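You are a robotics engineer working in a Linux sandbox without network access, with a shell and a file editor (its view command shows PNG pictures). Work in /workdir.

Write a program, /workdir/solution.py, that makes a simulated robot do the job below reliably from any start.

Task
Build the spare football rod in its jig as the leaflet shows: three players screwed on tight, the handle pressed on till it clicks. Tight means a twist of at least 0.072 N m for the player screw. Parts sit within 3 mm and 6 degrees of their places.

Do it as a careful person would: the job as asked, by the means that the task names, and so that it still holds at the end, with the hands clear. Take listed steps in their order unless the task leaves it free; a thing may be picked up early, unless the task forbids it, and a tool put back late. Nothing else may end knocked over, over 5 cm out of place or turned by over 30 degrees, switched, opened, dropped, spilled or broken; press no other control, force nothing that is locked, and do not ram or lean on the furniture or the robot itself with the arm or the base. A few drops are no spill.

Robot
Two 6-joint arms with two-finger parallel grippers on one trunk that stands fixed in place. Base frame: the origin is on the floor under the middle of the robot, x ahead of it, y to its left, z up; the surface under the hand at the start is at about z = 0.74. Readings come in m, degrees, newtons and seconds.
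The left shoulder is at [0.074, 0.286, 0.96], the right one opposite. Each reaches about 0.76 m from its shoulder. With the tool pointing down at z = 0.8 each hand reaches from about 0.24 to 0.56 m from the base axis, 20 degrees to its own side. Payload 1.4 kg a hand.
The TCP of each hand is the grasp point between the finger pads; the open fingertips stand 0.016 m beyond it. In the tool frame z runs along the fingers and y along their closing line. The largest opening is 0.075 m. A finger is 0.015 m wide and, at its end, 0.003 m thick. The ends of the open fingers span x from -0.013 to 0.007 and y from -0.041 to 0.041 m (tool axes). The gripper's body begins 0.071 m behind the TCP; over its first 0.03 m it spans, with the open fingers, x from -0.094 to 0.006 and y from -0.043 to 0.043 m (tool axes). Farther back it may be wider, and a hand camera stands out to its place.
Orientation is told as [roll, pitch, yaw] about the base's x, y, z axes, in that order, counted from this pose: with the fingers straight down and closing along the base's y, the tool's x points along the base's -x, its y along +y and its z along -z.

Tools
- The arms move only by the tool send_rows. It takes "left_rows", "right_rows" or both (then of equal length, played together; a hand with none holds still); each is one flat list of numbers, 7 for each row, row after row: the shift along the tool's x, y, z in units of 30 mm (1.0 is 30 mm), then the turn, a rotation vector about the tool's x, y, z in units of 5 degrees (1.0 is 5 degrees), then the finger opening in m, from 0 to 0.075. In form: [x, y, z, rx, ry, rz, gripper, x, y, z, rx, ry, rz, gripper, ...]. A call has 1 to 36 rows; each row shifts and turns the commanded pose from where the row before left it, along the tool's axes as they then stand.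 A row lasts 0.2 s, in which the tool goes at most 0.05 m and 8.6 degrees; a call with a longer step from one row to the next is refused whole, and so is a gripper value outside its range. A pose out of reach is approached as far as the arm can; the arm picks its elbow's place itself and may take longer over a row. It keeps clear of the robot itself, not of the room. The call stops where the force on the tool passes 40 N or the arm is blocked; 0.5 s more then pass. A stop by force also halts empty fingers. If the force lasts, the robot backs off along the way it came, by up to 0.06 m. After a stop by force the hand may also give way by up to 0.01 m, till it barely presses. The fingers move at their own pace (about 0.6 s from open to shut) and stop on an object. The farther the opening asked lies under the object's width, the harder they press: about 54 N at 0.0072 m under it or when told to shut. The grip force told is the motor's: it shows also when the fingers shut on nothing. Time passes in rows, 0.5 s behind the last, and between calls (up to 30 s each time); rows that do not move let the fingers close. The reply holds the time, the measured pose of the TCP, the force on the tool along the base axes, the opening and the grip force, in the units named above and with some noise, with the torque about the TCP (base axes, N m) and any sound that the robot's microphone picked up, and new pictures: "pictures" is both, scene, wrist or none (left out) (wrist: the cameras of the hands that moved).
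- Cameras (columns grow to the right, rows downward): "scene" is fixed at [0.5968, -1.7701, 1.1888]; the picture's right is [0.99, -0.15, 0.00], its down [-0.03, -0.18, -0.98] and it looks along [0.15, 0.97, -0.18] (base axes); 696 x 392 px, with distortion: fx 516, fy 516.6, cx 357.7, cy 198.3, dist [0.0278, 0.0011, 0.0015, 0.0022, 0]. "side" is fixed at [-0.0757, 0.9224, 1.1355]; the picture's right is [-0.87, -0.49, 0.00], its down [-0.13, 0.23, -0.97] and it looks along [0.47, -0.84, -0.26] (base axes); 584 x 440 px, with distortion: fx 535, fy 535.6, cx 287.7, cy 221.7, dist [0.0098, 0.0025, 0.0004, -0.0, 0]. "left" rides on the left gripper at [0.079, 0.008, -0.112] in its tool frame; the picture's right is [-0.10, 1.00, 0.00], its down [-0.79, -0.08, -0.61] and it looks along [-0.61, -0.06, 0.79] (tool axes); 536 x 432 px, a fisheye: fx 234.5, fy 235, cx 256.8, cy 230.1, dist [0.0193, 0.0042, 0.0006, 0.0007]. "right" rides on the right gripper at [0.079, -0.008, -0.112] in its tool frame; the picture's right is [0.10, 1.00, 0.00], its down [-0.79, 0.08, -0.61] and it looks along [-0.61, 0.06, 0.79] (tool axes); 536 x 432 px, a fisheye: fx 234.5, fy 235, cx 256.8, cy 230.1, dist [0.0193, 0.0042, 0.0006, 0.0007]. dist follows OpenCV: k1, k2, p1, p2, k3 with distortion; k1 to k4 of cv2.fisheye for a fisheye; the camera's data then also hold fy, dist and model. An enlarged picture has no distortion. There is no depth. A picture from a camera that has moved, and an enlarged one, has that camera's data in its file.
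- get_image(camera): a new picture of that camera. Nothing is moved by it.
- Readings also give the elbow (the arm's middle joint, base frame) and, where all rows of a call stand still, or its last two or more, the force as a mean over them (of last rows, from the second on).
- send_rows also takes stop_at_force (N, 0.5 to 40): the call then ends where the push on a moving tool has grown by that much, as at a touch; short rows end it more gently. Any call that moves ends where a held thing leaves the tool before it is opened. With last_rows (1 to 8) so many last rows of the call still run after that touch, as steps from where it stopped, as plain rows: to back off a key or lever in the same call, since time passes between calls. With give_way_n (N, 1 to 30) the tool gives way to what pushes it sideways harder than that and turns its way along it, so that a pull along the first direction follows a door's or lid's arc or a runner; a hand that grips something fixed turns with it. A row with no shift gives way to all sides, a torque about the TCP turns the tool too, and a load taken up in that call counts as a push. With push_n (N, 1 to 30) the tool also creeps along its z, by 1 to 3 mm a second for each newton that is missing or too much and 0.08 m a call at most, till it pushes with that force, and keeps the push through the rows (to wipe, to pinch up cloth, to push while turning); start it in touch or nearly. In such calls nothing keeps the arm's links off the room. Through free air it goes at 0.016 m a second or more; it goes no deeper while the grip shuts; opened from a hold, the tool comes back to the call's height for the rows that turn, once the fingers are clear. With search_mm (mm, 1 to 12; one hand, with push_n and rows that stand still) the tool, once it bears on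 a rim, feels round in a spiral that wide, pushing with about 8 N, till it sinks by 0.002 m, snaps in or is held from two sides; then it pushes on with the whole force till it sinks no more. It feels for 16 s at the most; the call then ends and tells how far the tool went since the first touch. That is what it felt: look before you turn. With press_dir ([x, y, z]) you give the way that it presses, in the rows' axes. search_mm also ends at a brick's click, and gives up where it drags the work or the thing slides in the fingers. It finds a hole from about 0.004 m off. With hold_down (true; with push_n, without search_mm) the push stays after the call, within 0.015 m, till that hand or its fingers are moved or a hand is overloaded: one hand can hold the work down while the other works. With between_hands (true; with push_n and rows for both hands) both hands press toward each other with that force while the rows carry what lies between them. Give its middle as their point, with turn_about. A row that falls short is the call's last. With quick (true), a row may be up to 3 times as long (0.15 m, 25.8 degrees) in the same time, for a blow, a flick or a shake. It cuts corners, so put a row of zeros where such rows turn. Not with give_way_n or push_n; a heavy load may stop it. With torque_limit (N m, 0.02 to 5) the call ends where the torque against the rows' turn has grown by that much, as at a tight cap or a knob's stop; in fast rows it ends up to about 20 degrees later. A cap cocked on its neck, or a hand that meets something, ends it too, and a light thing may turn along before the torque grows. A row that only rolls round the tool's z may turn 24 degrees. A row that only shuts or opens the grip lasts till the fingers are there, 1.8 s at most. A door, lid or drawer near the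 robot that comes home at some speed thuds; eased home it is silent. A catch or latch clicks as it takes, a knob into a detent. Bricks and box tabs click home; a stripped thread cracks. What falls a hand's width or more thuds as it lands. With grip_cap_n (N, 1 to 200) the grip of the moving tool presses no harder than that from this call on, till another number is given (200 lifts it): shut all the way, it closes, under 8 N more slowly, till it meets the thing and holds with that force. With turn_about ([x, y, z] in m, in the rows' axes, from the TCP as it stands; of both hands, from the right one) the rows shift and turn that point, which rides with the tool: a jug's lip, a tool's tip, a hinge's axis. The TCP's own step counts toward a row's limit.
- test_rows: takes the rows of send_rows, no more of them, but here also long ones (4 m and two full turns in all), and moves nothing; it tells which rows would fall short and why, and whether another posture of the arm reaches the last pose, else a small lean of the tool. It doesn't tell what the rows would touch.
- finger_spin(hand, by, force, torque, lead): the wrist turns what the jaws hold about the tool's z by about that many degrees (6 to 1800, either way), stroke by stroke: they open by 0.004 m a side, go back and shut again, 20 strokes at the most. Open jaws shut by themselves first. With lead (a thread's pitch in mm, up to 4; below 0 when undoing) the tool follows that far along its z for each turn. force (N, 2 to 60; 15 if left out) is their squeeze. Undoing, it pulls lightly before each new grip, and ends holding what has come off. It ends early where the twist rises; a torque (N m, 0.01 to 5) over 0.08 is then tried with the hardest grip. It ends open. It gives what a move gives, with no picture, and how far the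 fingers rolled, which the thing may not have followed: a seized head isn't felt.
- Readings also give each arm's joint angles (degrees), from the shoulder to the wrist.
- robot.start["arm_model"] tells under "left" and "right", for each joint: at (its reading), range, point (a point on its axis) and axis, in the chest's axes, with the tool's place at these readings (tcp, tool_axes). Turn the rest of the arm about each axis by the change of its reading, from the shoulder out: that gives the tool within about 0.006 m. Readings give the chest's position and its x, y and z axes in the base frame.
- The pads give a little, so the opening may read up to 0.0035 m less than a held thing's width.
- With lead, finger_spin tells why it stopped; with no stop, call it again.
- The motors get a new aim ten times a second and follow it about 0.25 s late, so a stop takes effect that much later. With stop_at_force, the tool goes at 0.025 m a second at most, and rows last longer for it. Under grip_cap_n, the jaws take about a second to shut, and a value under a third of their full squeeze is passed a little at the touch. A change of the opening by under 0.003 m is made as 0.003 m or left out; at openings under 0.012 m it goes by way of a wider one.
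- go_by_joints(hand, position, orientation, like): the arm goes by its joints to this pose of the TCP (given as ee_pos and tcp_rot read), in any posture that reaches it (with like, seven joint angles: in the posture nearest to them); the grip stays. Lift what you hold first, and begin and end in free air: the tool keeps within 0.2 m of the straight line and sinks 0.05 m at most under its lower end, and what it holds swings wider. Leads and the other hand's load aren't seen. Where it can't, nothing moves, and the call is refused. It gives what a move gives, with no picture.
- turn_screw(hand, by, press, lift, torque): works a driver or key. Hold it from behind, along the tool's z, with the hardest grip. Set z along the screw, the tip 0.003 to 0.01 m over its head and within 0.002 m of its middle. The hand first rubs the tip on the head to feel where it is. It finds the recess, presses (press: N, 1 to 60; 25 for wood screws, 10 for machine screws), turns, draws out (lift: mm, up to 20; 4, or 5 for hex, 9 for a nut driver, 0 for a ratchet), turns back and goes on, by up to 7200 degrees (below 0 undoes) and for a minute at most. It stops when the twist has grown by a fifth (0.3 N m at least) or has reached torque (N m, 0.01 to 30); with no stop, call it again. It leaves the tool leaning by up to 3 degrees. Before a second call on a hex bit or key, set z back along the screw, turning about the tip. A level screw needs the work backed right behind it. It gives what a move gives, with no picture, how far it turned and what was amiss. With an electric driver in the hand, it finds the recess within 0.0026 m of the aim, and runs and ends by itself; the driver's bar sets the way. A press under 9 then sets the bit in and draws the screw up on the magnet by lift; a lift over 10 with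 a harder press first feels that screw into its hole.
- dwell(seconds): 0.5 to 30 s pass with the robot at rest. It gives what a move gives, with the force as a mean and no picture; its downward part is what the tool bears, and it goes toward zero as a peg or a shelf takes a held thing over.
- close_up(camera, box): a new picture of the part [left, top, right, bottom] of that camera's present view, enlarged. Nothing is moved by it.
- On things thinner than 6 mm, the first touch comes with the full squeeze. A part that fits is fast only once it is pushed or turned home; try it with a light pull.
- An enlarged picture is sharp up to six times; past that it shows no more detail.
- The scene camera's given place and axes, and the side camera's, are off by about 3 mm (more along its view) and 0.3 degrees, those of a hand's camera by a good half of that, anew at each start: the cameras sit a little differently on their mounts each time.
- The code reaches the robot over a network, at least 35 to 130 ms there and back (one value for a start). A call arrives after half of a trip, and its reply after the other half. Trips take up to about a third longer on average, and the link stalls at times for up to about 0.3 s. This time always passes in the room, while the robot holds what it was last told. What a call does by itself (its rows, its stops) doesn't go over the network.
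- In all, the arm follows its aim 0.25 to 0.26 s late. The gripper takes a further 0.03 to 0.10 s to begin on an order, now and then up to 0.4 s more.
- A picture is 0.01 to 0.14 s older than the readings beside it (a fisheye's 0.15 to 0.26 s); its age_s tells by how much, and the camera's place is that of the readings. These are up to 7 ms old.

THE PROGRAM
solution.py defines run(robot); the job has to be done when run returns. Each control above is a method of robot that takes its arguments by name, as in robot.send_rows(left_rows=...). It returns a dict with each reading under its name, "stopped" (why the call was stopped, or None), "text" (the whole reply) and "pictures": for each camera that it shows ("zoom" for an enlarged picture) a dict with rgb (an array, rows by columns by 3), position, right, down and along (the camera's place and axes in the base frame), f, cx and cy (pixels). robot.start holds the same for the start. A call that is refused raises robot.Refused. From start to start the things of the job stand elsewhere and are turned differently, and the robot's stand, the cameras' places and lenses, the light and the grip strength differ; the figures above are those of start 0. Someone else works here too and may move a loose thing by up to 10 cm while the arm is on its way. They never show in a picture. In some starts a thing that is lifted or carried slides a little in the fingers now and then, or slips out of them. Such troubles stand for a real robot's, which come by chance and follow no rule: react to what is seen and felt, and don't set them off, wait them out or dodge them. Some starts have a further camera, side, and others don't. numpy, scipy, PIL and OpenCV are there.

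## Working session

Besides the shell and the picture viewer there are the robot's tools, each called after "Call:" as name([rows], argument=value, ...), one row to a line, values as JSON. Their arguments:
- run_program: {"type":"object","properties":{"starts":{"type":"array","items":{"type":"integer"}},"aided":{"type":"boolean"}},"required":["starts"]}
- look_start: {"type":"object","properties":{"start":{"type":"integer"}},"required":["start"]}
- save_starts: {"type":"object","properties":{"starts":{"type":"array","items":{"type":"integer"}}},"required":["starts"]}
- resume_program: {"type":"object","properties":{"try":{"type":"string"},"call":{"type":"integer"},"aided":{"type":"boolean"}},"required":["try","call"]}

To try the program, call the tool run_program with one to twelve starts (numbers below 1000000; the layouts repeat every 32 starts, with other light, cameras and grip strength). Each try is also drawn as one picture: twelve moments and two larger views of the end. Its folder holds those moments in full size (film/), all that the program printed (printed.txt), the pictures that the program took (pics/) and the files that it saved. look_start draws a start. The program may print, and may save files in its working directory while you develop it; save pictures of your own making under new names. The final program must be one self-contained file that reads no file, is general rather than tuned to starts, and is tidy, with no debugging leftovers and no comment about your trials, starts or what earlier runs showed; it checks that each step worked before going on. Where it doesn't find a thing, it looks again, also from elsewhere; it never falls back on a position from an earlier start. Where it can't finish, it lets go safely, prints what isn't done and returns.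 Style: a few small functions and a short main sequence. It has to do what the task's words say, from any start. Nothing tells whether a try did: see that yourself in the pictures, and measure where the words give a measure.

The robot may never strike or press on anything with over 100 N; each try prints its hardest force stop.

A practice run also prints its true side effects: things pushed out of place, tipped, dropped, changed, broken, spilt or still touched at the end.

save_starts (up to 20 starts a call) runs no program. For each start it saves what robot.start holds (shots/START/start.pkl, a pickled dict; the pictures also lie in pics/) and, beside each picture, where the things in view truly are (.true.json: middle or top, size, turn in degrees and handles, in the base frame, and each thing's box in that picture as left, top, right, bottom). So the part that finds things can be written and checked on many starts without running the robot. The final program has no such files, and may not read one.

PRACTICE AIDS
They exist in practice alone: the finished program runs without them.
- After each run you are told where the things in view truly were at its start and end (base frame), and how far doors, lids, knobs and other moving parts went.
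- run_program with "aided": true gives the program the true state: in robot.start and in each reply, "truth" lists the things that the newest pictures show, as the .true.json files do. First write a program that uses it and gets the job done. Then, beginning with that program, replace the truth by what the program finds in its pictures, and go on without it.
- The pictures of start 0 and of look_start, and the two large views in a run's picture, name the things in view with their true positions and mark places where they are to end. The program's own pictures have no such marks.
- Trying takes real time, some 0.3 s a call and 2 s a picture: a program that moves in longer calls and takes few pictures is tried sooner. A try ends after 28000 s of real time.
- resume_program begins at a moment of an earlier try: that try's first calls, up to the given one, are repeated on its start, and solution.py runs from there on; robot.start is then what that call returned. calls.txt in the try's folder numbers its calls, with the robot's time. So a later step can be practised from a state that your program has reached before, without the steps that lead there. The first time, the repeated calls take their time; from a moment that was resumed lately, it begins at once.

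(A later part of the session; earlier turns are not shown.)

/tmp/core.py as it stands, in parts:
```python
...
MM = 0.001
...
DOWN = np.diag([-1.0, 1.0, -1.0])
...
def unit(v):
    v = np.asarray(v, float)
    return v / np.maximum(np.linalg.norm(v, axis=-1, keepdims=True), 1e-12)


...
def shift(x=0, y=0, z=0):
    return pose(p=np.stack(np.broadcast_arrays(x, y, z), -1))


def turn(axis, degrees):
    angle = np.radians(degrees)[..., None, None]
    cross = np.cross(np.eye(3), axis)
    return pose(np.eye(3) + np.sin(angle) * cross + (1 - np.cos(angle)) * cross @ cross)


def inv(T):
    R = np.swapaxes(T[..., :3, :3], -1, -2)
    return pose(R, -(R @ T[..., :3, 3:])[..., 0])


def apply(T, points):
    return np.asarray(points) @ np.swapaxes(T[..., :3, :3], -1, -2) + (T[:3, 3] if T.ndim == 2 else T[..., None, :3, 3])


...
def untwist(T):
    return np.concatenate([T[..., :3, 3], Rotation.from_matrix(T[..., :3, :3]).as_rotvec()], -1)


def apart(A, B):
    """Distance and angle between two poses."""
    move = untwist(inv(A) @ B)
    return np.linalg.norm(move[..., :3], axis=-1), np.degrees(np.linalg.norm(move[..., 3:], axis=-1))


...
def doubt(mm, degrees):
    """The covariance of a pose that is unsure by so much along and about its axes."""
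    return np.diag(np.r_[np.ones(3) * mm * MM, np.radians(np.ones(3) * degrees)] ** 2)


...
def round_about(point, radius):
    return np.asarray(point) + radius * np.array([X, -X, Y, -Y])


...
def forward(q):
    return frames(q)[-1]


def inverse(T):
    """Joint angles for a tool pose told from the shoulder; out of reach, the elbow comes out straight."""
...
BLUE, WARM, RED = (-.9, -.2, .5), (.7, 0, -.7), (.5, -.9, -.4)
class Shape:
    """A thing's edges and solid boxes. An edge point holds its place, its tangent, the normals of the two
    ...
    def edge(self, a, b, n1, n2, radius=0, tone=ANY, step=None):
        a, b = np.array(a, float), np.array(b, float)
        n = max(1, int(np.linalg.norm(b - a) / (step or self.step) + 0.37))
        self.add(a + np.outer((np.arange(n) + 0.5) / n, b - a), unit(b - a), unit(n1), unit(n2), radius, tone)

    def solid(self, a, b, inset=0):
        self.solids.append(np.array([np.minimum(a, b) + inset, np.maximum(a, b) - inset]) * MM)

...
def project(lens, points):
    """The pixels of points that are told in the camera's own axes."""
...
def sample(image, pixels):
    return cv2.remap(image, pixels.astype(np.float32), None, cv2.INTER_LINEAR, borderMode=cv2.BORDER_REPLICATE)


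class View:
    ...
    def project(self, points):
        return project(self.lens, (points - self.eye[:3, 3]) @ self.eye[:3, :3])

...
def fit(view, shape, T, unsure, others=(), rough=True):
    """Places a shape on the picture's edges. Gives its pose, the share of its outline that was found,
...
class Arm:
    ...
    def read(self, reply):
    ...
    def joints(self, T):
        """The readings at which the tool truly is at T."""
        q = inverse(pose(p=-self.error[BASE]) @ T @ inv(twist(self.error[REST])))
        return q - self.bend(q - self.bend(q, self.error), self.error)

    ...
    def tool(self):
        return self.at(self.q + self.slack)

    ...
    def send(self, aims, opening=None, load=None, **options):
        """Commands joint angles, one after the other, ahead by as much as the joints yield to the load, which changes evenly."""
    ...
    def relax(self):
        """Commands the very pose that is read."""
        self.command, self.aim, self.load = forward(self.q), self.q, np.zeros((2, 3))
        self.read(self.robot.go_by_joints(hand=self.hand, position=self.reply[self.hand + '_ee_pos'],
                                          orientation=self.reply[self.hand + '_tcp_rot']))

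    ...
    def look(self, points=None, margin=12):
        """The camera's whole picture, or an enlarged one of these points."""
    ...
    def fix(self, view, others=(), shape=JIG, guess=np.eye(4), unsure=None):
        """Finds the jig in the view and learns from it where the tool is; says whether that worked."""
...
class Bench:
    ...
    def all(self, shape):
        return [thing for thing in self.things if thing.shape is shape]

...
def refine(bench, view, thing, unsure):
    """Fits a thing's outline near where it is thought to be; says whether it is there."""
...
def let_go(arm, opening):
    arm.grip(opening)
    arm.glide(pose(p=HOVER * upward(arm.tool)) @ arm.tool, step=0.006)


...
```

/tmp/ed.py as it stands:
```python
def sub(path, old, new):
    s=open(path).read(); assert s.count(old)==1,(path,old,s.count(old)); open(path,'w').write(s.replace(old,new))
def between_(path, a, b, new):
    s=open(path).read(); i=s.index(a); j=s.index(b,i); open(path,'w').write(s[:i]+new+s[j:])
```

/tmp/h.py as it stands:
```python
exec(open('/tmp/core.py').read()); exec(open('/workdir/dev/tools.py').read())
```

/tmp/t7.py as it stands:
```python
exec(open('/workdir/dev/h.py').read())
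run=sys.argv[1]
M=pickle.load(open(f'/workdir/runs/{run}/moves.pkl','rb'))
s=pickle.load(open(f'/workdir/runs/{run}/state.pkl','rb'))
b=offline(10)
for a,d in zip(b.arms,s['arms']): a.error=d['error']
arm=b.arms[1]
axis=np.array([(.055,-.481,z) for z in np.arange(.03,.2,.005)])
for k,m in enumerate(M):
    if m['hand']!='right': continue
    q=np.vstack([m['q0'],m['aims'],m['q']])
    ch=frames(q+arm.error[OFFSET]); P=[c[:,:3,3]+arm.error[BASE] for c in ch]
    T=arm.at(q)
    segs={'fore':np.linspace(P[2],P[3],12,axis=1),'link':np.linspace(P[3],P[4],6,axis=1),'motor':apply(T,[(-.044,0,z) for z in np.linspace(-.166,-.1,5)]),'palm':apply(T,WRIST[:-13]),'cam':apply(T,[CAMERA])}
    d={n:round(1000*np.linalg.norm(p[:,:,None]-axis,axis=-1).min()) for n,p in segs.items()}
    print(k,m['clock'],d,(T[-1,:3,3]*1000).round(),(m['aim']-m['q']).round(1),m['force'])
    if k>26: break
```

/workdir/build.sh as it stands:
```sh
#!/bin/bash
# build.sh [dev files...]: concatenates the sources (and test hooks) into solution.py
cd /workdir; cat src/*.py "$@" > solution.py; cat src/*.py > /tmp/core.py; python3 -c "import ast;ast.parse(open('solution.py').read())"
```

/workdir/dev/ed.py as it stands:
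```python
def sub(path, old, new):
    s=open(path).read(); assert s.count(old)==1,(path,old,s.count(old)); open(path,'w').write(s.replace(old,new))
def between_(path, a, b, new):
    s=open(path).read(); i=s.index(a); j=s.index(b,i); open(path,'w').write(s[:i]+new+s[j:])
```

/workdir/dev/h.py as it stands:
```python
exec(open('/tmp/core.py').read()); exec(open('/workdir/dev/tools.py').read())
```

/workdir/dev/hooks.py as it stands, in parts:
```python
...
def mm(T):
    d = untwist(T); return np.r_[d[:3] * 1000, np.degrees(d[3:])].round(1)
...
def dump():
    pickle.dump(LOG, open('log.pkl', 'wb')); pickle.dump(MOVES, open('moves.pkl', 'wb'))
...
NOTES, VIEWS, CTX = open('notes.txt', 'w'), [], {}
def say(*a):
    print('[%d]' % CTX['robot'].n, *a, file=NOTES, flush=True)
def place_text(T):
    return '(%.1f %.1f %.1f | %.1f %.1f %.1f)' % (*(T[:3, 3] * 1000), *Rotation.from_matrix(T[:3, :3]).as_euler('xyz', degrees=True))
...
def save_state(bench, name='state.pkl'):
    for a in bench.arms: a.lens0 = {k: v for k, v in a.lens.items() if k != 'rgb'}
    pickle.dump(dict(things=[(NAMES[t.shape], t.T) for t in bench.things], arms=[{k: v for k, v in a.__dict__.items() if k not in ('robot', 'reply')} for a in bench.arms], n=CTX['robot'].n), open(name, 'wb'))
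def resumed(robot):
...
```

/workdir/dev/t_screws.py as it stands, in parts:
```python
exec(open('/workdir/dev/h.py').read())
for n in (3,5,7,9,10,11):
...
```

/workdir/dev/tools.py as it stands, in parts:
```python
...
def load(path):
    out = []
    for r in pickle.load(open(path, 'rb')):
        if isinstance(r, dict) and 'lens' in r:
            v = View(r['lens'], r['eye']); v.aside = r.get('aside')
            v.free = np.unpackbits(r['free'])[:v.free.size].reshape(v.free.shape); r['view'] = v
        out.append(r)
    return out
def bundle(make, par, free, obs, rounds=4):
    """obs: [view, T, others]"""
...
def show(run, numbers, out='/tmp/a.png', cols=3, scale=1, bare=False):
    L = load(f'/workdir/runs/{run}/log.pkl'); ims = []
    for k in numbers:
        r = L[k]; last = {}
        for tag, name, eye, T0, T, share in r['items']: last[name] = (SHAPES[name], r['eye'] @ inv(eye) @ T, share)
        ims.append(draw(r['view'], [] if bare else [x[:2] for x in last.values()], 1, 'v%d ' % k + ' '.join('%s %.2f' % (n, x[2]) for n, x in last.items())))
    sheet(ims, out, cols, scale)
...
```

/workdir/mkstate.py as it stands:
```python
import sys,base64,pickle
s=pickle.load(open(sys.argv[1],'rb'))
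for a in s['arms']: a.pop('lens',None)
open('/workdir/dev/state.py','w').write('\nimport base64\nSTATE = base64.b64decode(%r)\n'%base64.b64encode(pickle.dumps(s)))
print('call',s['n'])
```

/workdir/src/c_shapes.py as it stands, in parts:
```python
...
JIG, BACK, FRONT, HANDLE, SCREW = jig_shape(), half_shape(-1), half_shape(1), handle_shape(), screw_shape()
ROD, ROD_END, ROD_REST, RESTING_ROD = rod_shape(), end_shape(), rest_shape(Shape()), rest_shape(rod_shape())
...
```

View /workdir/runs/027_start10/film.png

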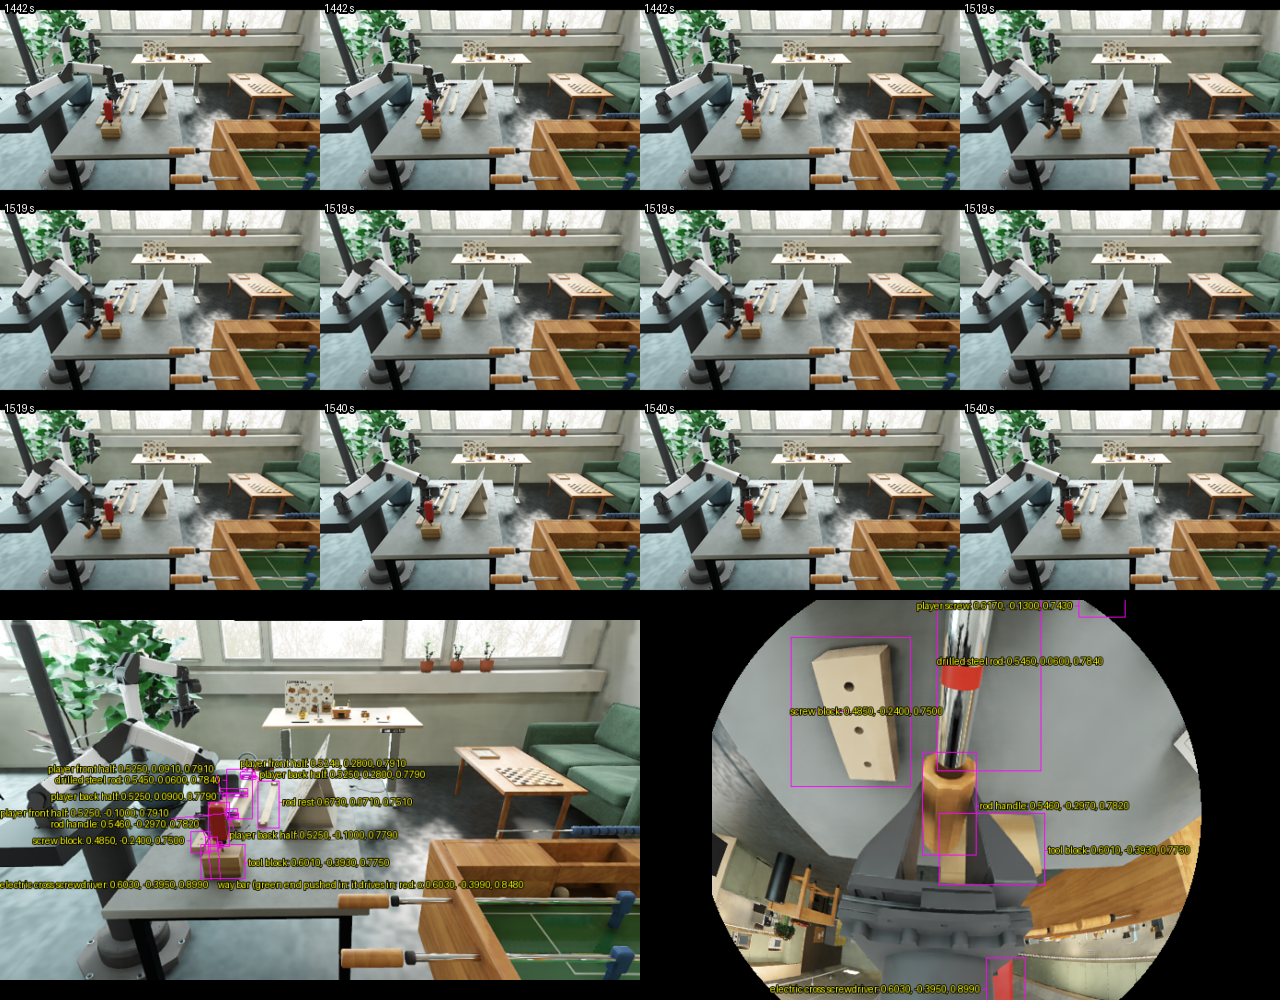

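```bash
cd /workdir; cat >> /tmp/t7.py <<'EOF'
for k in (3,4):
    m=M[k]; print(m['q0'].round(1),m['aim'].round(1),m['q'].round(1),len(m['aims']))
print(M[3]['aims'][::4].round())
EOF
python3 /tmp/t7.py 027_start10 | tail -12; grep -E '^(73[2-9])' runs/027_start10/calls.txt | cut -c1-200; python3 - <<'EOF'
import json,glob
for f in glob.glob('/workdir/shots/10/**/*scene*.true.json',recursive=True):
    d=json.load(open(f)); print(d.keys())
    for t in d['things']:
        if 'driver' in t['name'] or 'tool' in t['name'] or 'handle' in t['name']: print(t)
EOF
```

```text
22 1514.0 {'fore': 141, 'link': 131, 'motor': 132, 'palm': 71, 'cam': 173} [ -76. -450.   12.] [ 0.4  0.7 -0.1  0.2 -0.4  0.6] [-1.4, 0.2, 0.6]
23 1516.5 {'fore': 135, 'link': 129, 'motor': 128, 'palm': 66, 'cam': 174} [ -70. -443.   -1.] [ 0.2  0.6  0.6 -0.5 -0.4 -0.3] [-3.0, -0.5, 1.2]
24 1519.1 {'fore': 131, 'link': 128, 'motor': 128, 'palm': 66, 'cam': 176} [ -70. -442.  -18.] [ 0.2  0.7  0.4 -0.5 -0.5 -0.4] [0.6, -0.6, 1.4]
25 1521.3 {'fore': 131, 'link': 128, 'motor': 128, 'palm': 65, 'cam': 175} [ -70. -443.  -18.] [ 0.1  0.8  0.3 -0.4 -0.6 -0.4] [0.1, -0.3, 0.9]
26 1522.7 {'fore': 131, 'link': 129, 'motor': 130, 'palm': 68, 'cam': 176} [ -70. -443.  -18.] [ 0.1  0.8  0.3 -0.4 -0.5 -0.4] [-2.5, -0.2, 2.9]
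27 1523.9 {'fore': 132, 'link': 129, 'motor': 128, 'palm': 66, 'cam': 175} [ -71. -443.   10.] [-0.  -1.2 -0.2 -0.1 -0.4 -0.4] [-3.8, -0.2, -1.6]
[ -2.5  37.9  63.8  57.5  12.3 -33.4] [ 11.   57.   29.1  82.6 -16.9  67.8] [ 10.8  56.8  27.8  75.3 -16.5  67.5] 16
[ 10.8  56.8  27.8  75.3 -16.5  67.5] [  5.5  67.7  41.9  63.4 -30.3  84.3] [  5.9  66.8  41.2  63.5 -29.8  83.8] 6
[[ -2.  39.  62.  59.  11. -29.]
 [  2.  44.  53.  65.   3.  -2.]
 [  6.  49.  43.  72.  -5.  26.]
 [  9.  55.  34.  79. -13.  54.]]
732 1458.8 s close_up
733 1459.2 s test_rows
734 1463.1 s send_rows
735 1463.4 s close_up
736 1463.9 s test_rows
737 1465.8 s send_rows
738 1467.2 s send_rows
739 1467.5 s close_up
dict_keys(['time_s', 'things'])
{'name': 'rod handle', 'centre': [0.601, -0.274, 0.756], 'size': [0.031, 0.031, 0.1], 'yaw': -93.0, 'tilt': 90, 'foot_top_z': [0.74, 0.771], 'box': [248, 232, 263, 245]}
{'name': 'electric cross screwdriver', 'centre': [0.6, -0.391, 0.899], 'size': [0.042, 0.042, 0.134], 'yaw': 0.0, 'tilt': 0, 'foot_top_z': [0.832, 0.966], 'box': [224, 197, 249, 246]}
{'name': 'electric cross screwdriver shaft', 'centre': [0.6, -0.39, 0.795], 'moves': 'turns', 'axis': [0.0, -0.01, 1.0], 'pivot': [0.6, -0.39, 0.746], 'now': -0.0, 'shut_open': [0.0, 360.0]}
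{'name': 'tool block', 'centre': [0.6, -0.39, 0.775], 'size': [0.105, 0.07, 0.07], 'yaw': 0.0, 'tilt': 0, 'foot_top_z': [0.74, 0.81], 'box': [218, 244, 266, 280]}
```

```bash
cd /workdir; python3 mkstate.py runs/027_start10/state.pkl; cat > dev/e21.py <<'EOF'

def sight(bench, arm, handle, hold):
    handle.T = arm.tool @ hold
    view = arm.look(np.vstack([round_about((0, -.275, 0), .012), apply(handle.T, round_about((.04, 0, 0), .02))]))
    refine(bench, view, handle, doubt((2, .5, 1.5), (1, 2, 1)))
    hold = inv(arm.tool) @ handle.T
    arm.fix(view, [handle], ROD_END)
    handle.T = arm.tool @ hold
    return hold

def run(robot):
    bench = resumed(robot); robot = CTX['robot']
    try:
        handle, = bench.all(HANDLE); arm = bench.arms[1]
        hold = inv(arm.tool) @ handle.T
        home = shift(y=-.335) @ turn(Z, 90)
        force, at = 0, apply(inv(home) @ arm.tool @ hold, np.zeros(3))[0]
        for n in range(40):
            aim = home @ shift(x=min(at + .004, .002))
            arm.send(np.linspace(arm.aim, arm.joints(aim @ inv(hold)), 5)[1:], load=np.array([(0, force, -1), hold[:3, 3]]))
            now = untwist(inv(home) @ arm.tool @ hold)
            r = arm.reply
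            say('PUSH', force, mm(inv(home) @ arm.tool @ hold), r['right_force'], r['right_torque'], arm.width, {k: v for k, v in r.items() if 'sound' in k or 'heard' in k}, [l for l in r['text'].split('\n') if not l.startswith(('left', 'right', 'chest', 'clock'))])
            if now[0] - at < .0015: force += 2
            at = now[0]
            if n % 4 == 3 or 'click' in r['text']:
                hold = sight(bench, arm, handle, hold); say('seen', mm(inv(home) @ handle.T), place_text(hold))
                at = apply(inv(home) @ arm.tool @ hold, np.zeros(3))[0]
            if 'click' in r['text'] or force > 34: break
        say(list(r.keys()))
        arm.send([arm.joints(home @ shift(x=at) @ inv(hold))] * 10, load=np.zeros((2, 3)))
        hold = sight(bench, arm, handle, hold); say('seen', mm(inv(home) @ handle.T), place_text(hold))
        let_go(arm, .05)
        hold = sight(bench, arm, handle, inv(arm.tool) @ handle.T); say('seen', mm(inv(home) @ handle.T))
        save_state(bench)
    finally:
        dump()
EOF
./build.sh dev/hooks.py dev/state.py dev/e21.py
```

```text
call 796
```

Call:
resume_program(try="027_start10", call=796, aided=true)

```text
start 10: the program crashed; ended at 1570 s after 25 calls; force stops 0; side effects: rod handle is still touched; picture: runs/028_start10/film.png
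truly, at the start (base frame, m): drilled steel rod middle [0.674, 0.071, 0.762], turned 91.0 degrees; player back half middle [0.467, 0.413, 0.749], turned -75.0 degrees; player front half middle [0.383, -0.037, 0.747], turned -143.0 degrees; player back half middle [0.417, 0.281, 0.749], turned 17.0 degrees; player front half middle [0.405, -0.215, 0.747], turned -6.0 degrees; player back half middle [0.406, 0.089, 0.749], turned -151.0 degrees; player front half middle [0.468, -0.379, 0.747], turned 116.0 degrees; player screw middle [0.617, -0.13, 0.743], turned -178.0 degrees; player screw middle [0.488, -0.316, 0.743], turned -121.0 degrees; player screw middle [0.35, -0.177, 0.743], turned 140.0 degrees; rod handle middle [0.601, -0.274, 0.756], turned -93.0 degrees; screw block middle [0.485, -0.24, 0.75], turned -90.0 degrees; electric cross screwdriver middle [0.6, -0.391, 0.899], turned 0.0 degrees; way bar (green end pushed in: it drives in; red: o middle [0.6, -0.396, 0.848], slid to 0.005 (shut -0.005, open 0.005); electric cross screwdriver shaft middle [0.6, -0.39, 0.795], turned to -0.0 degrees (shut 0.0, open 360.0); tool block middle [0.6, -0.39, 0.775], turned 0.0 degrees
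truly, at the end (base frame, m): drilled steel rod middle [0.544, 0.06, 0.784], turned -1.0 degrees; player back half middle [0.525, 0.28, 0.779], turned -90.0 degrees; player front half middle [0.525, 0.28, 0.791], turned -90.0 degrees; player back half middle [0.525, 0.09, 0.779], turned -90.0 degrees; player front half middle [0.524, 0.092, 0.791], turned -88.0 degrees; player back half middle [0.525, -0.1, 0.779], turned -90.0 degrees; player front half middle [0.524, -0.099, 0.791], turned -90.0 degrees; player screw middle [0.617, -0.13, 0.743], turned -178.0 degrees; player screw middle [0.545, -0.1, 0.786], turned -81.0 degrees; player screw middle [0.35, -0.177, 0.743], turned 140.0 degrees; rod handle middle [0.544, -0.245, 0.784], turned -12.0 degrees; screw block middle [0.485, -0.24, 0.75], turned -90.0 degrees; electric cross screwdriver shaft middle [0.601, -0.393, 0.795], turned to -0.0 degrees (shut 0.0, open 360.0); tool block middle [0.601, -0.393, 0.775], turned 2.0 degrees; way bar (green end pushed in: it drives in; red: o middle [0.603, -0.399, 0.848], slid to 0.005 (shut -0.005, open 0.005); electric cross screwdriver middle [0.603, -0.395, 0.899], turned 6.0 degrees
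truly, parts that move: way bar (green end pushed in: it drives in; red: o slides from -5 (shut) to 5 (open) mm: 5 at the start, 5 to 5 on the way, 5 at the end; electric cross screwdriver shaft turns from 0 (shut) to 360 (open) degrees: -0 at the start, -0 to -0 on the way, -0 at the end
Traceback (most recent call last):
  File "solution.py", line 1468, in run
    arm.send(np.linspace(arm.aim, arm.joints(aim @ inv(hold)), 5)[1:], load=np.array([(0, force, -1), hold[:3, 3]]))
    ~~~~~~~~^^^^^^^^^^^^^^^^^^^^^^^^^^^^^^^^^^^^^^^^^^^^^^^^^^^^^^^^^^^^^^^^^^^^^^^^^^^^^^^^^^^^^^^^^^^^^^^^^^^^^^^^
  File "solution.py", line 1394, in send_logged
    return _send(self, aims, *a, **k)
  File "solution.py", line 652, in send
    raise Trouble('the arm was stopped: %s' % reason)
<run_path>.Trouble: the arm was stopped: stopped in row 4 (right hand): the arm was blocked; the commanded pose is now the measured one
```

```bash
cd /workdir; grep -v -E ' (fix|refine) ' runs/028_start10/notes.txt | cut -c1-300
```

```text
[797] PUSH 0 [-48.1   1.2  -1.2   0.   -0.4   0.2] [-1.1, 0.0, 0.2] [0.01, 0.01, 0.04] 0.0306 {} []
[798] PUSH 2 [-37.2   2.5  -1.    0.3  -1.6   0.6] [-3.6, -0.6, -0.5] [-0.02, -0.03, 0.02] 0.0306 {} []
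[799] PUSH 2 [-25.7   1.4  -0.2   0.1  -1.8   0.8] [-1.0, -0.9, 0.5] [-0.01, 0.0, 0.05] 0.0306 {} []
[800] PUSH 2 [-14.6   1.3  -1.    0.1  -1.9   0.7] [-4.6, -1.2, 0.6] [-0.03, -0.02, 0.05] 0.0306 {} []
[801] seen [-16.2  -0.3  -0.9   0.2  -2.    0.4] (-18.8 0.3 17.3 | 179.8 20.6 -0.7)
[802] PUSH 2 [-6.9  1.1 -0.3 -0.  -1.9  0.4] [-6.1, -3.1, 0.9] [-0.01, -0.06, 0.08] 0.0306 {} []
[803] PUSH 2 [ 1.9  1.5 -0.4  0.2 -1.8  0.2] [-4.1, -2.3, -0.3] [0.04, -0.03, 0.01] 0.0306 {} []
[804] PUSH 2 [ 2.6  1.7  0.2  0.2 -1.1  0. ] [-4.3, -3.5, 0.6] [0.05, -0.04, 0.02] 0.0306 {} []
[805] PUSH 4 [ 4.2  1.7 -0.   0.4 -1.3 -0. ] [-4.4, -4.9, 0.5] [-0.01, -0.06, -0.01] 0.0306 {} []
[806] seen [ 2.3  0.4  0.6  0.4 -1.5  0.2] (-19.0 0.2 17.5 | 179.8 20.7 -0.8)
[807] PUSH 4 [ 2.5  0.4  0.6  0.4 -1.5  0. ] [-2.1, -4.1, 1.0] [0.05, -0.03, 0.05] 0.0306 {} []
[808] PUSH 6 [ 3.8  0.3  0.7  0.3 -1.4 -0.1] [-0.1, -6.8, 0.1] [0.02, -0.01, 0.05] 0.0306 {} []
[809] PUSH 8 [ 4.7  0.3  1.   0.2 -1.4 -0.1] [-0.1, -8.6, -0.1] [0.05, 0.02, 0.01] 0.0306 {} []
[810] PUSH 10 [ 6.1  0.3  1.1  0.2 -1.6 -0.1] [2.8, -9.8, 0.0] [0.02, 0.0, 0.01] 0.0306 {} []
[811] seen [ 6.   0.4  0.8  0.1 -1.5 -0.1] (-19.1 0.3 17.2 | 179.8 20.6 -0.7)
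[812] PUSH 12 [ 6.8  0.8  0.8  0.2 -1.5 -0. ] [-0.3, -10.9, -0.2] [-0.09, -0.05, -0.04] 0.0306 {} []
[813] PUSH 14 [ 7.9  0.7  0.8  0.2 -1.7 -0. ] [-1.3, -13.2, 1.2] [-0.06, -0.08, -0.03] 0.0306 {} []
[814] PUSH 16 [ 9.2  0.5  0.7  0.1 -1.8  0.1] [3.1, -14.7, 0.5] [-0.08, 0.01, -0.02] 0.0306 {} []
[815] PUSH 18 [10.9  0.2  0.5  0.1 -2.   0.2] [0.4, -17.2, 0.5] [-0.12, -0.03, 0.11] 0.0306 {'heard': 'snap'} ['heard: snap']
[816] seen [10.8  0.1  0.7  0.  -2.   0.2] (-19.2 0.1 17.3 | 179.7 20.6 -0.8)
[817] PUSH 18 [10.7 -0.   0.9  0.1 -1.9  0.3] [-0.1, -17.2, 0.7] [-0.1, -0.05, 0.1] 0.0306 {} []
[818] PUSH 20 [12.   0.2  1.1  0.  -2.   0.4] [-2.4, -19.6, 0.3] [-0.05, -0.09, 0.13] 0.0306 {} []
[819] PUSH 22 [13.1  0.   1.2  0.1 -2.1  0.4] [-0.8, -21.4, -1.6] [-0.08, -0.08, 0.14] 0.0306 {} []
```

```bash
cd /workdir
grep -E 'fix' runs/028_start10/notes.txt; cat > dev/e22.py <<'EOF'

def run(robot):
    bench = resumed(robot); robot = CTX['robot']
    try:
        handle, = bench.all(HANDLE); arm = bench.arms[1]
        hold = inv(arm.tool) @ handle.T
        home = shift(y=-.335) @ turn(Z, 90)
        def tell(tag):
            r = arm.reply
            say(tag, mm(inv(home) @ arm.tool @ hold), r['right_force'], 'lag', (inverse(arm.command) - arm.q).round(1), np.round(apart(arm.command, forward(arm.q)), 3), r.get('heard'), r['stopped'])
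        def push(force, rows=4, **k):
            arm.send(np.linspace(arm.aim, arm.joints(home @ shift(x=force * .00055) @ inv(hold)), rows + 1)[1:], load=np.array([(0, force, -1), hold[:3, 3]]), **k); tell('PUSH %g' % force)
        push(2, 20)
        for mode in range(4):
            try:
                if mode == 0:
                    for f in (10, 18, 21, 22, 23, 24, 25, 26, 28, 30): push(f, 12)
                if mode == 1:
                    for f in (10, 18, 22, 26, 30): push(f, 1)
                if mode == 2:
                    push(18, 20)
                    for f in (20, 22, 24, 26, 28, 30): push(f, 4, push_n=f, press_dir=(Y @ arm.tool[:3, :3]).tolist())
                if mode == 3:
                    push(18, 20)
                    for f in (22, 26, 30):
                        arm.read(robot.send_rows(right_rows=[0, 0, 0, 0, 0, 0, 0] * 20, push_n=f, press_dir=(Y @ arm.tool[:3, :3]).tolist())); tell('CREEP %g' % f); say([l for l in arm.reply['text'].split('\n') if not l.startswith(('left', 'right', 'chest', 'clock'))])
                    arm.relax()
            except (Trouble, robot.Refused) as e:
                tell(str(e))
            push(0, 20)
    finally:
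        dump()
EOF
./build.sh dev/hooks.py dev/state.py dev/e22.py
```

```text
[801] v0 fix end 0.95 (-2.4 1.7 0.4 | 0.1 0.1 0.1) moved [-2.4  1.7  0.4  0.1  0.1  0.1]
[806] v1 fix end 0.79 (0.2 2.0 -1.9 | -0.3 -0.1 -0.4) moved [ 0.2  2.  -1.9 -0.3 -0.1 -0.4]
[811] v2 fix end 0.62 (0.9 0.2 0.1 | -0.2 -0.0 -0.1) moved [ 0.9  0.2  0.1 -0.2 -0.  -0.1]
[816] v3 fix end 0.59 (-1.5 -0.0 -0.4 | 0.0 0.0 0.3) moved [-1.5 -0.  -0.4  0.   0.   0.3]
```

Call:
resume_program(try="027_start10", call=796, aided=true)

```text
start 10: the program ran to its end; ended at 1589 s after 28 calls; force stops 0; side effects: rod handle is still touched; picture: runs/029_start10/film.png
truly, at the start (base frame, m): drilled steel rod middle [0.674, 0.071, 0.762], turned 91.0 degrees; player back half middle [0.467, 0.413, 0.749], turned -75.0 degrees; player front half middle [0.383, -0.037, 0.747], turned -143.0 degrees; player back half middle [0.417, 0.281, 0.749], turned 17.0 degrees; player front half middle [0.405, -0.215, 0.747], turned -6.0 degrees; player back half middle [0.406, 0.089, 0.749], turned -151.0 degrees; player front half middle [0.468, -0.379, 0.747], turned 116.0 degrees; player screw middle [0.617, -0.13, 0.743], turned -178.0 degrees; player screw middle [0.488, -0.316, 0.743], turned -121.0 degrees; player screw middle [0.35, -0.177, 0.743], turned 140.0 degrees; rod handle middle [0.601, -0.274, 0.756], turned -93.0 degrees; screw block middle [0.485, -0.24, 0.75], turned -90.0 degrees; electric cross screwdriver middle [0.6, -0.391, 0.899], turned 0.0 degrees; way bar (green end pushed in: it drives in; red: o middle [0.6, -0.396, 0.848], slid to 0.005 (shut -0.005, open 0.005); electric cross screwdriver shaft middle [0.6, -0.39, 0.795], turned to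 -0.0 degrees (shut 0.0, open 360.0); tool block middle [0.6, -0.39, 0.775], turned 0.0 degrees
truly, at the end (base frame, m): drilled steel rod middle [0.545, 0.06, 0.784], turned 173.0 degrees; player back half middle [0.525, 0.28, 0.779], turned -90.0 degrees; player front half middle [0.524, 0.28, 0.791], turned -90.0 degrees; player back half middle [0.525, 0.09, 0.779], turned -90.0 degrees; player front half middle [0.525, 0.091, 0.791], turned -90.0 degrees; player back half middle [0.525, -0.1, 0.779], turned -90.0 degrees; player front half middle [0.525, -0.1, 0.791], turned -90.0 degrees; player screw middle [0.617, -0.13, 0.743], turned -178.0 degrees; player screw middle [0.35, -0.177, 0.743], turned 140.0 degrees; rod handle middle [0.531, -0.291, 0.782], turned -114.0 degrees; screw block middle [0.485, -0.24, 0.75], turned -90.0 degrees; electric cross screwdriver shaft middle [0.601, -0.393, 0.795], turned to -0.0 degrees (shut 0.0, open 360.0); tool block middle [0.601, -0.393, 0.775], turned 2.0 degrees; way bar (green end pushed in: it drives in; red: o middle [0.603, -0.399, 0.848], slid to 0.005 (shut -0.005, open 0.005); electric cross screwdriver middle [0.603, -0.395, 0.899], turned 6.0 degrees; rod rest middle [0.673, 0.071, 0.751], turned -90.0 degrees
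truly, parts that move: way bar (green end pushed in: it drives in; red: o slides from -5 (shut) to 5 (open) mm: 5 at the start, 5 to 5 on the way, 5 at the end; electric cross screwdriver shaft turns from 0 (shut) to 360 (open) degrees: -0 at the start, -0 to -0 on the way, -0 at the end
```

```bash
cd /workdir; grep -v -E ' (fix|refine) ' runs/029_start10/notes.txt | cut -c1-330
```

```text
[798] PUSH 2 [-36.3   4.5  -1.1   1.1   4.6  -2. ] [-3.2, -9.8, -0.9] lag [ 3.2  0.3 -1.  -0.9  6.6  0.1] [0.05 7.48] None None
[800] PUSH 10 [-32.    5.1  -0.5   1.4   4.5  -2.3] [-0.3, -17.1, -0.7] lag [ 6.1 -0.1 -1.  -2.8 14.6 -0.1] [ 0.1  16.27] None None
[802] PUSH 18 [-27.2   5.9  -0.5   1.6   4.1  -2.4] [-2.9, -26.1, -2.2] lag [ 9.  -0.3 -1.4 -4.3 22.2 -0.2] [ 0.15 24.83] None None
[804] the arm was stopped: stopped in row 12 (right hand): the arm was blocked; the commanded pose is now the measured one [-39.8   9.3   2.4   2.5   9.1  -1.5] [-4.5, -2.8, 0.8] lag [ 0.3 -0.1  0.1 -0.2 -0.3 -0. ] [0.   0.47] None None
[806] PUSH 0 [-35.6   7.5  -2.5   1.9   7.1  -1.3] [4.2, -5.0, 0.3] lag [ 1.8 -0.7  0.  -2.1  6.8 -0.2] [0.04 7.54] None None
[808] PUSH 10 [-32.5   8.3  -2.8   1.8   6.4  -1.5] [-6.0, -19.8, -1.8] lag [ 5.4 -0.3 -1.7 -2.8 16.4 -0.2] [ 0.1  17.87] None None
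[810] PUSH 18 [-28.    8.5  -1.7   1.8   5.9  -1.6] [-6.4, -27.6, -3.0] lag [ 8.4 -0.2 -2.4 -4.  24.  -0.2] [ 0.15 26.32] None None
[812] the arm was stopped: stopped in row 1 (right hand): the arm was blocked; the commanded pose is now the measured one [-41.5  11.6   1.9   2.3  10.7  -0.9] [0.2, -1.2, -1.4] lag [ 0.5 -0.  -0.  -0.2 -0.5  0. ] [0.  0.8] None None
[814] PUSH 0 [-36.    9.7  -1.8   2.2   7.1  -1.3] [-0.4, -6.3, 1.2] lag [ 1.8 -0.4 -0.3 -2.4  6.8 -0.2] [0.04 7.64] None None
[817] the arm was stopped: stopped in row 20 (right hand): the arm was blocked; the commanded pose is now the measured one [-41.1  13.8   2.4   2.9  10.6  -1.2] [-4.1, -1.9, -0.1] lag [ 0.2  0.1 -0.3 -0.2 -0.2 -0.1] [0.   0.47] None None
[819] PUSH 0 [-36.1  11.9  -1.1   2.9   7.   -1.5] [-2.4, -6.0, 1.2] lag [ 1.9 -0.6  0.1 -3.4  6.5 -0.5] [0.04 7.77] None None
[822] the arm was stopped: stopped in row 20 (right hand): the arm was blocked; the commanded pose is now the measured one [-41.   15.5   2.    3.4  10.3  -1.4] [0.1, -0.9, -0.6] lag [ 0.2 -0.1  0.1 -0.1 -0.1  0. ] [0.   0.28] None None
[824] PUSH 0 [-36.1  14.2  -2.7   3.2   7.1  -1.5] [-2.8, -5.2, -0.6] lag [ 1.8 -0.5 -0.4 -3.2  6.6 -0.5] [0.04 7.97] None None
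```

```bash
cd /workdir; python3 - <<'EOF'
exec(open('/workdir/dev/ed.py').read())
sub('/workdir/dev/e22.py',"        push(2, 20)\n","""        force, at = 0, apply(inv(home) @ arm.tool @ hold, np.zeros(3))[0]
        for n in range(8):
            arm.send(np.linspace(arm.aim, arm.joints(home @ shift(x=min(at + .004, .002)) @ inv(hold)), 5)[1:], load=np.array([(0, 2 * (n > 0), -1), hold[:3, 3]]))
            at = untwist(inv(home) @ arm.tool @ hold)[0]; tell('in')
        if at < -.01: return
""")
sub('/workdir/dev/e22.py',"for mode in range(4):","for mode in (2, 3, 0):")
sub('/workdir/dev/e22.py',"(10, 18, 21, 22, 23, 24, 25, 26, 28, 30)","(18, 22, 23, 24, 25, 26, 28, 30)")
EOF
./build.sh dev/hooks.py dev/state.py dev/e22.py
```

```text
(no output)
```

Call:
resume_program(try="027_start10", call=796, aided=true)

```text
start 10: the program ran to its end; ended at 1598 s after 27 calls; force stops 0; side effects: rod handle is still touched; rod front3 does not stay where it was left; rod front2 does not stay where it was left; rod front1 does not stay where it was left; rod back3 does not stay where it was left; rod screw2 does not stay where it was left; picture: runs/030_start10/film.png
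truly, at the start (base frame, m): drilled steel rod middle [0.674, 0.071, 0.762], turned 91.0 degrees; player back half middle [0.467, 0.413, 0.749], turned -75.0 degrees; player front half middle [0.383, -0.037, 0.747], turned -143.0 degrees; player back half middle [0.417, 0.281, 0.749], turned 17.0 degrees; player front half middle [0.405, -0.215, 0.747], turned -6.0 degrees; player back half middle [0.406, 0.089, 0.749], turned -151.0 degrees; player front half middle [0.468, -0.379, 0.747], turned 116.0 degrees; player screw middle [0.617, -0.13, 0.743], turned -178.0 degrees; player screw middle [0.488, -0.316, 0.743], turned -121.0 degrees; player screw middle [0.35, -0.177, 0.743], turned 140.0 degrees; rod handle middle [0.601, -0.274, 0.756], turned -93.0 degrees; screw block middle [0.485, -0.24, 0.75], turned -90.0 degrees; electric cross screwdriver middle [0.6, -0.391, 0.899], turned 0.0 degrees; way bar (green end pushed in: it drives in; red: o middle [0.6, -0.396, 0.848], slid to 0.005 (shut -0.005, open 0.005); electric cross screwdriver shaft middle [0.6, -0.39, 0.795], turned to -0.0 degrees (shut 0.0, open 360.0); tool block middle [0.6, -0.39, 0.775], turned 0.0 degrees
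truly, at the end (base frame, m): drilled steel rod middle [0.544, 0.059, 0.789], turned 53.0 degrees; player back half middle [0.525, 0.28, 0.779], turned -90.0 degrees; player front half middle [0.524, 0.278, 0.798], turned -92.0 degrees; player back half middle [0.525, 0.09, 0.779], turned -90.0 degrees; player front half middle [0.524, 0.089, 0.795], turned -91.0 degrees; player back half middle [0.523, -0.1, 0.781], turned -90.0 degrees; player front half middle [0.524, -0.1, 0.793], turned -90.0 degrees; player screw middle [0.617, -0.13, 0.743], turned -178.0 degrees; player screw middle [0.544, -0.1, 0.788], turned -81.0 degrees; player screw middle [0.35, -0.177, 0.743], turned 140.0 degrees; rod handle middle [0.543, -0.246, 0.782], turned 95.0 degrees; screw block middle [0.485, -0.24, 0.75], turned -90.0 degrees; electric cross screwdriver shaft middle [0.601, -0.393, 0.795], turned to -0.0 degrees (shut 0.0, open 360.0); tool block middle [0.601, -0.393, 0.775], turned 2.0 degrees; way bar (green end pushed in: it drives in; red: o middle [0.603, -0.399, 0.848], slid to 0.005 (shut -0.005, open 0.005); electric cross screwdriver middle [0.603, -0.395, 0.899], turned 6.0 degrees
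truly, parts that move: way bar (green end pushed in: it drives in; red: o slides from -5 (shut) to 5 (open) mm: 5 at the start, 5 to 5 on the way, 5 at the end; electric cross screwdriver shaft turns from 0 (shut) to 360 (open) degrees: -0 at the start, -0 to -0 on the way, -0 at the end
```

```bash
cd /workdir; grep -v -E ' (fix|refine) ' runs/030_start10/notes.txt | cut -c1-400
```

```text
[797] in [-48.2   1.   -1.3   0.   -0.4   0.2] [-1.7, -0.6, 0.0] lag [ 0.3  0.7 -0.7  0.9 -0.1  0.5] [0.  0.7] None None
[798] in [-37.7   2.1  -1.2   0.3  -1.6   0.6] [-5.1, -1.5, 0.6] lag [ 0.3  0.6 -0.4  0.1  0.6  0.2] [0.01 0.7 ] None None
[799] in [-26.    1.3  -0.1   0.1  -1.8   0.8] [0.0, -0.2, -1.1] lag [ 0.3  0.9 -0.6  0.4  0.5  0.5] [0.01 0.74] None None
[800] in [-15.5   1.6  -0.7   0.2  -1.9   0.8] [-4.2, -1.9, -0.5] lag [ 0.4  0.8 -0.7  0.5  0.4  0.6] [0.01 0.58] None None
[801] in [-5.2  2.3 -0.2  0.2 -1.8  0.9] [-4.8, -1.4, -0.9] lag [ 0.4  1.2 -1.3  0.7  0.5  0.7] [0.01 0.72] None None
[802] in [ 3.3  1.7 -0.8  0.5 -1.7  0.5] [-5.8, -3.8, -0.2] lag [ 0.6  0.5 -0.2 -0.1  0.5  0.6] [0.01 0.53] None None
[803] in [ 3.9  1.8 -0.1  0.4 -1.4  0.4] [-3.5, -2.5, -0.1] lag [ 0.8  0.8 -0.6  0.1  0.9  0.6] [0.01 0.9 ] None None
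[804] in [ 3.8  1.8 -0.2  0.4 -1.3  0.4] [-3.6, -2.7, -0.5] lag [ 0.7  0.7 -0.6  0.1  1.   0.6] [0.01 0.99] None None
[806] PUSH 18 [14.9  2.7  0.3  0.9 -2.1  0.3] [-4.6, -19.5, -0.9] lag [ 6.3  0.  -0.6 -3.2 16.3  0.4] [ 0.1 17.9] snap None
[807] PUSH 20 [16.8  2.7  0.8  1.1 -2.1  0.3] [-0.5, -23.1, -1.2] lag [ 6.9 -0.3 -0.2 -4.1 18.3  0.4] [ 0.12 20.13] None None
[808] PUSH 22 [18.4  2.5  1.5  1.4 -2.1  0.3] [-3.9, -25.9, -1.9] lag [ 7.6 -0.8  0.7 -5.3 20.3  0.4] [ 0.13 22.36] None None
[810] the arm was stopped: stopped in row 4 (right hand): the arm was blocked; the commanded pose is now the measured one [5.2 2.4 1.9 1.3 1.5 0.5] [-0.2, 0.5, -2.2] lag [ 0.3 -0.  -0.1 -0.   0.2  0.1] [0.   0.32] None None
[811] PUSH 0 [3.6 1.2 0.3 0.1 1.  0.4] [4.0, 1.7, 2.7] lag [-0.6  0.   0.7 -0.7  1.1 -0.4] [0.   1.19] None None
[813] PUSH 18 [14.2  2.4  0.5  0.4 -0.1  1. ] [-5.7, -19.3, -1.0] lag [ 5.6  0.1 -1.1 -2.9 18.3  0.2] [ 0.1  19.62] None None
[814] CREEP 22 [17.1  3.   8.5  1.5  0.9  0.7] [-2.9, -24.9, -1.4] lag [ 5.  -1.5  3.7 -7.7 19.  -0.9] [ 0.1  20.62] None None
[814] ['stops so far: 1']
[815] CREEP 26 [19.5  5.1 20.7  2.6  4.3 -0. ] [-3.4, -28.0, -0.8] lag [  3.6  -4.2  10.9 -15.2  21.7  -3.5] [ 0.1  24.03] None None
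[815] ['stops so far: 1']
[816] CREEP 30 [ 6.7  5.1 25.1  3.1 10.4  0.4] [3.7, -0.8, -1.3] lag [  2.9  -6.8  15.3 -19.7  27.3  -4.9] [ 0.11 29.94] None stopped in row 8 (right hand): the arm was blocked; the commanded pose is now the measured one
[816] ['stops so far: 2', 'stopped in row 8 (right hand): the arm was blocked; the commanded pose is now the measured one']
[818] PUSH 0 [ 3.1  3.3 -0.8  0.5  1.3  0.2] [4.3, 3.0, 2.4] lag [-0.7 -0.1  0.6 -1.   1.3 -0.7] [0.   1.34] None None
[820] PUSH 18 [14.1  4.5 -1.   0.6 -0.1  0.8] [-3.2, -17.6, 0.3] lag [ 5.6  0.2 -1.7 -2.7 18.3  0.1] [ 0.11 19.7 ] None None
[822] the arm was stopped: stopped in row 12 (right hand): the arm was blocked; the commanded pose is now the measured one [3.3 4.1 3.3 0.8 3.6 0.8] [1.3, 0.3, -0.7] lag [ 0.1  0.2 -0.3  0.1  0.3  0. ] [0.   0.32] None None
[823] PUSH 0 [ 2.3  2.5 -0.9  0.2  1.5  0.5] [2.7, 1.9, 2.2] lag [-0.7  0.1  0.1 -0.4  1.6 -0.4] [0.   1.65] None None
```

```bash
cd /workdir
cat > /tmp/fh.py <<'EOF'
exec(open('/workdir/dev/h.py').read())
def make(p):
    shape = Shape(3)
    sides = turn(X, np.arange(-1, 8) * 45.0)[:, :3, 1]
    corners = turn(X, np.arange(9) * 45.0 - 22.5)[:, :3, 1] / np.cos(np.pi / 8)
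    for before, side, a, b in zip(sides, sides[1:], corners, corners[1:]):
        shape.edge(p['r'] * a - p['xb'] * X, p['r'] * a + p['xa'] * X, before, side, 0, WARM, 5)
        for out,x,r,e in ((X,p['xa'],p['ra'],50), (-X,p['xb'],p['rb'],p['eb'])):
            shape.edge(p['r'] * a + x * out, p['r'] * b + x * out, side, side + out, 0, WARM,3.3)
            shape.edge(r * a + e * out, r * b + e * out, out, side + out, 0, WARM,3.3)
    shape.solid((-46, -15, -6.4), (48, 15, 6.4))
    shape.solid((-46, -10.9, -10.9), (48, 10.9, 10.9))
    shape.solid((-46, -6.4, -15), (48, 6.4, 15))
    return shape
obs=[]
for run,ks in (('026_start10',{0:0,1:0,2:0,4:1,5:1,7:1,8:1,13:1}),('027_start10',{0:0,4:1,5:1,6:1,9:0,10:0})):
    L=load(f'/workdir/runs/{run}/log.pkl')
    for k,flip in ks.items():
        r=L[k]; it=[i for i in r['items'] if i[1]=='handle'][-1]
        obs.append([r['view'], r['eye']@inv(it[2])@it[4]@turn(Z,180*flip),()])
par=dict(r=15.45,xa=48,xb=46,ra=13.5,rb=11.5,eb=50)
bundle(make,par,['r','xa','xb','ra','rb','eb'],obs,6)
sh=make(par)
print([round(fit(o[0],sh,o[1],doubt(2,2))[1],2) for o in obs])
for o in obs:
    v,T=o[0],o[1]
    for way in (0,180):
        U=T@turn(Z,way); c=unit(v.eye[:3,3]-apply(U,.05*X))@U[:3,0]
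        if c>0.15:
            face=apply(U,50*MM*X+np.arange(1,10,1.)[:,None,None]*MM*turn(X,np.arange(0,360,15.))[:,:3,1])
            g=np.log(sample(cv2.GaussianBlur(v.rgb,(0,0),1),v.project(face)).mean(-1)+5); print(way,'cos %.2f'%c,'range %.3f'%np.subtract(*np.percentile(g,(92,8))), 'step %.3f'%np.percentile(np.abs(np.diff(g,axis=0)),92), round(np.ptp(v.project(face).reshape(-1,2),axis=0).max()))
EOF
./build.sh; python3 /tmp/fh.py
```

```text
rms 0.24 {'r': 15.68, 'xa': 48.13, 'xb': 45.93, 'ra': 14.2, 'rb': 11.96, 'eb': 49.88}
[np.float64(0.9), np.float64(0.92), np.float64(0.96), np.float64(0.99), np.float64(0.98), np.float64(0.98), np.float64(0.98), np.float64(0.83), np.float64(0.88), np.float64(0.94), np.float64(0.96), np.float64(0.98), np.float64(0.99), np.float64(0.97)]
0 cos 0.45 range 0.613 step 0.068 86
0 cos 0.48 range 0.644 step 0.077 94
0 cos 0.50 range 0.978 step 0.117 94
0 cos 0.55 range 1.038 step 0.127 98
180 cos 0.58 range 0.127 step 0.035 100
180 cos 0.64 range 0.125 step 0.034 103
180 cos 0.70 range 1.226 step 0.495 171
0 cos 0.47 range 0.604 step 0.075 89
0 cos 0.49 range 0.671 step 0.081 94
0 cos 0.57 range 0.560 step 0.078 98
0 cos 0.64 range 0.540 step 0.084 101
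```

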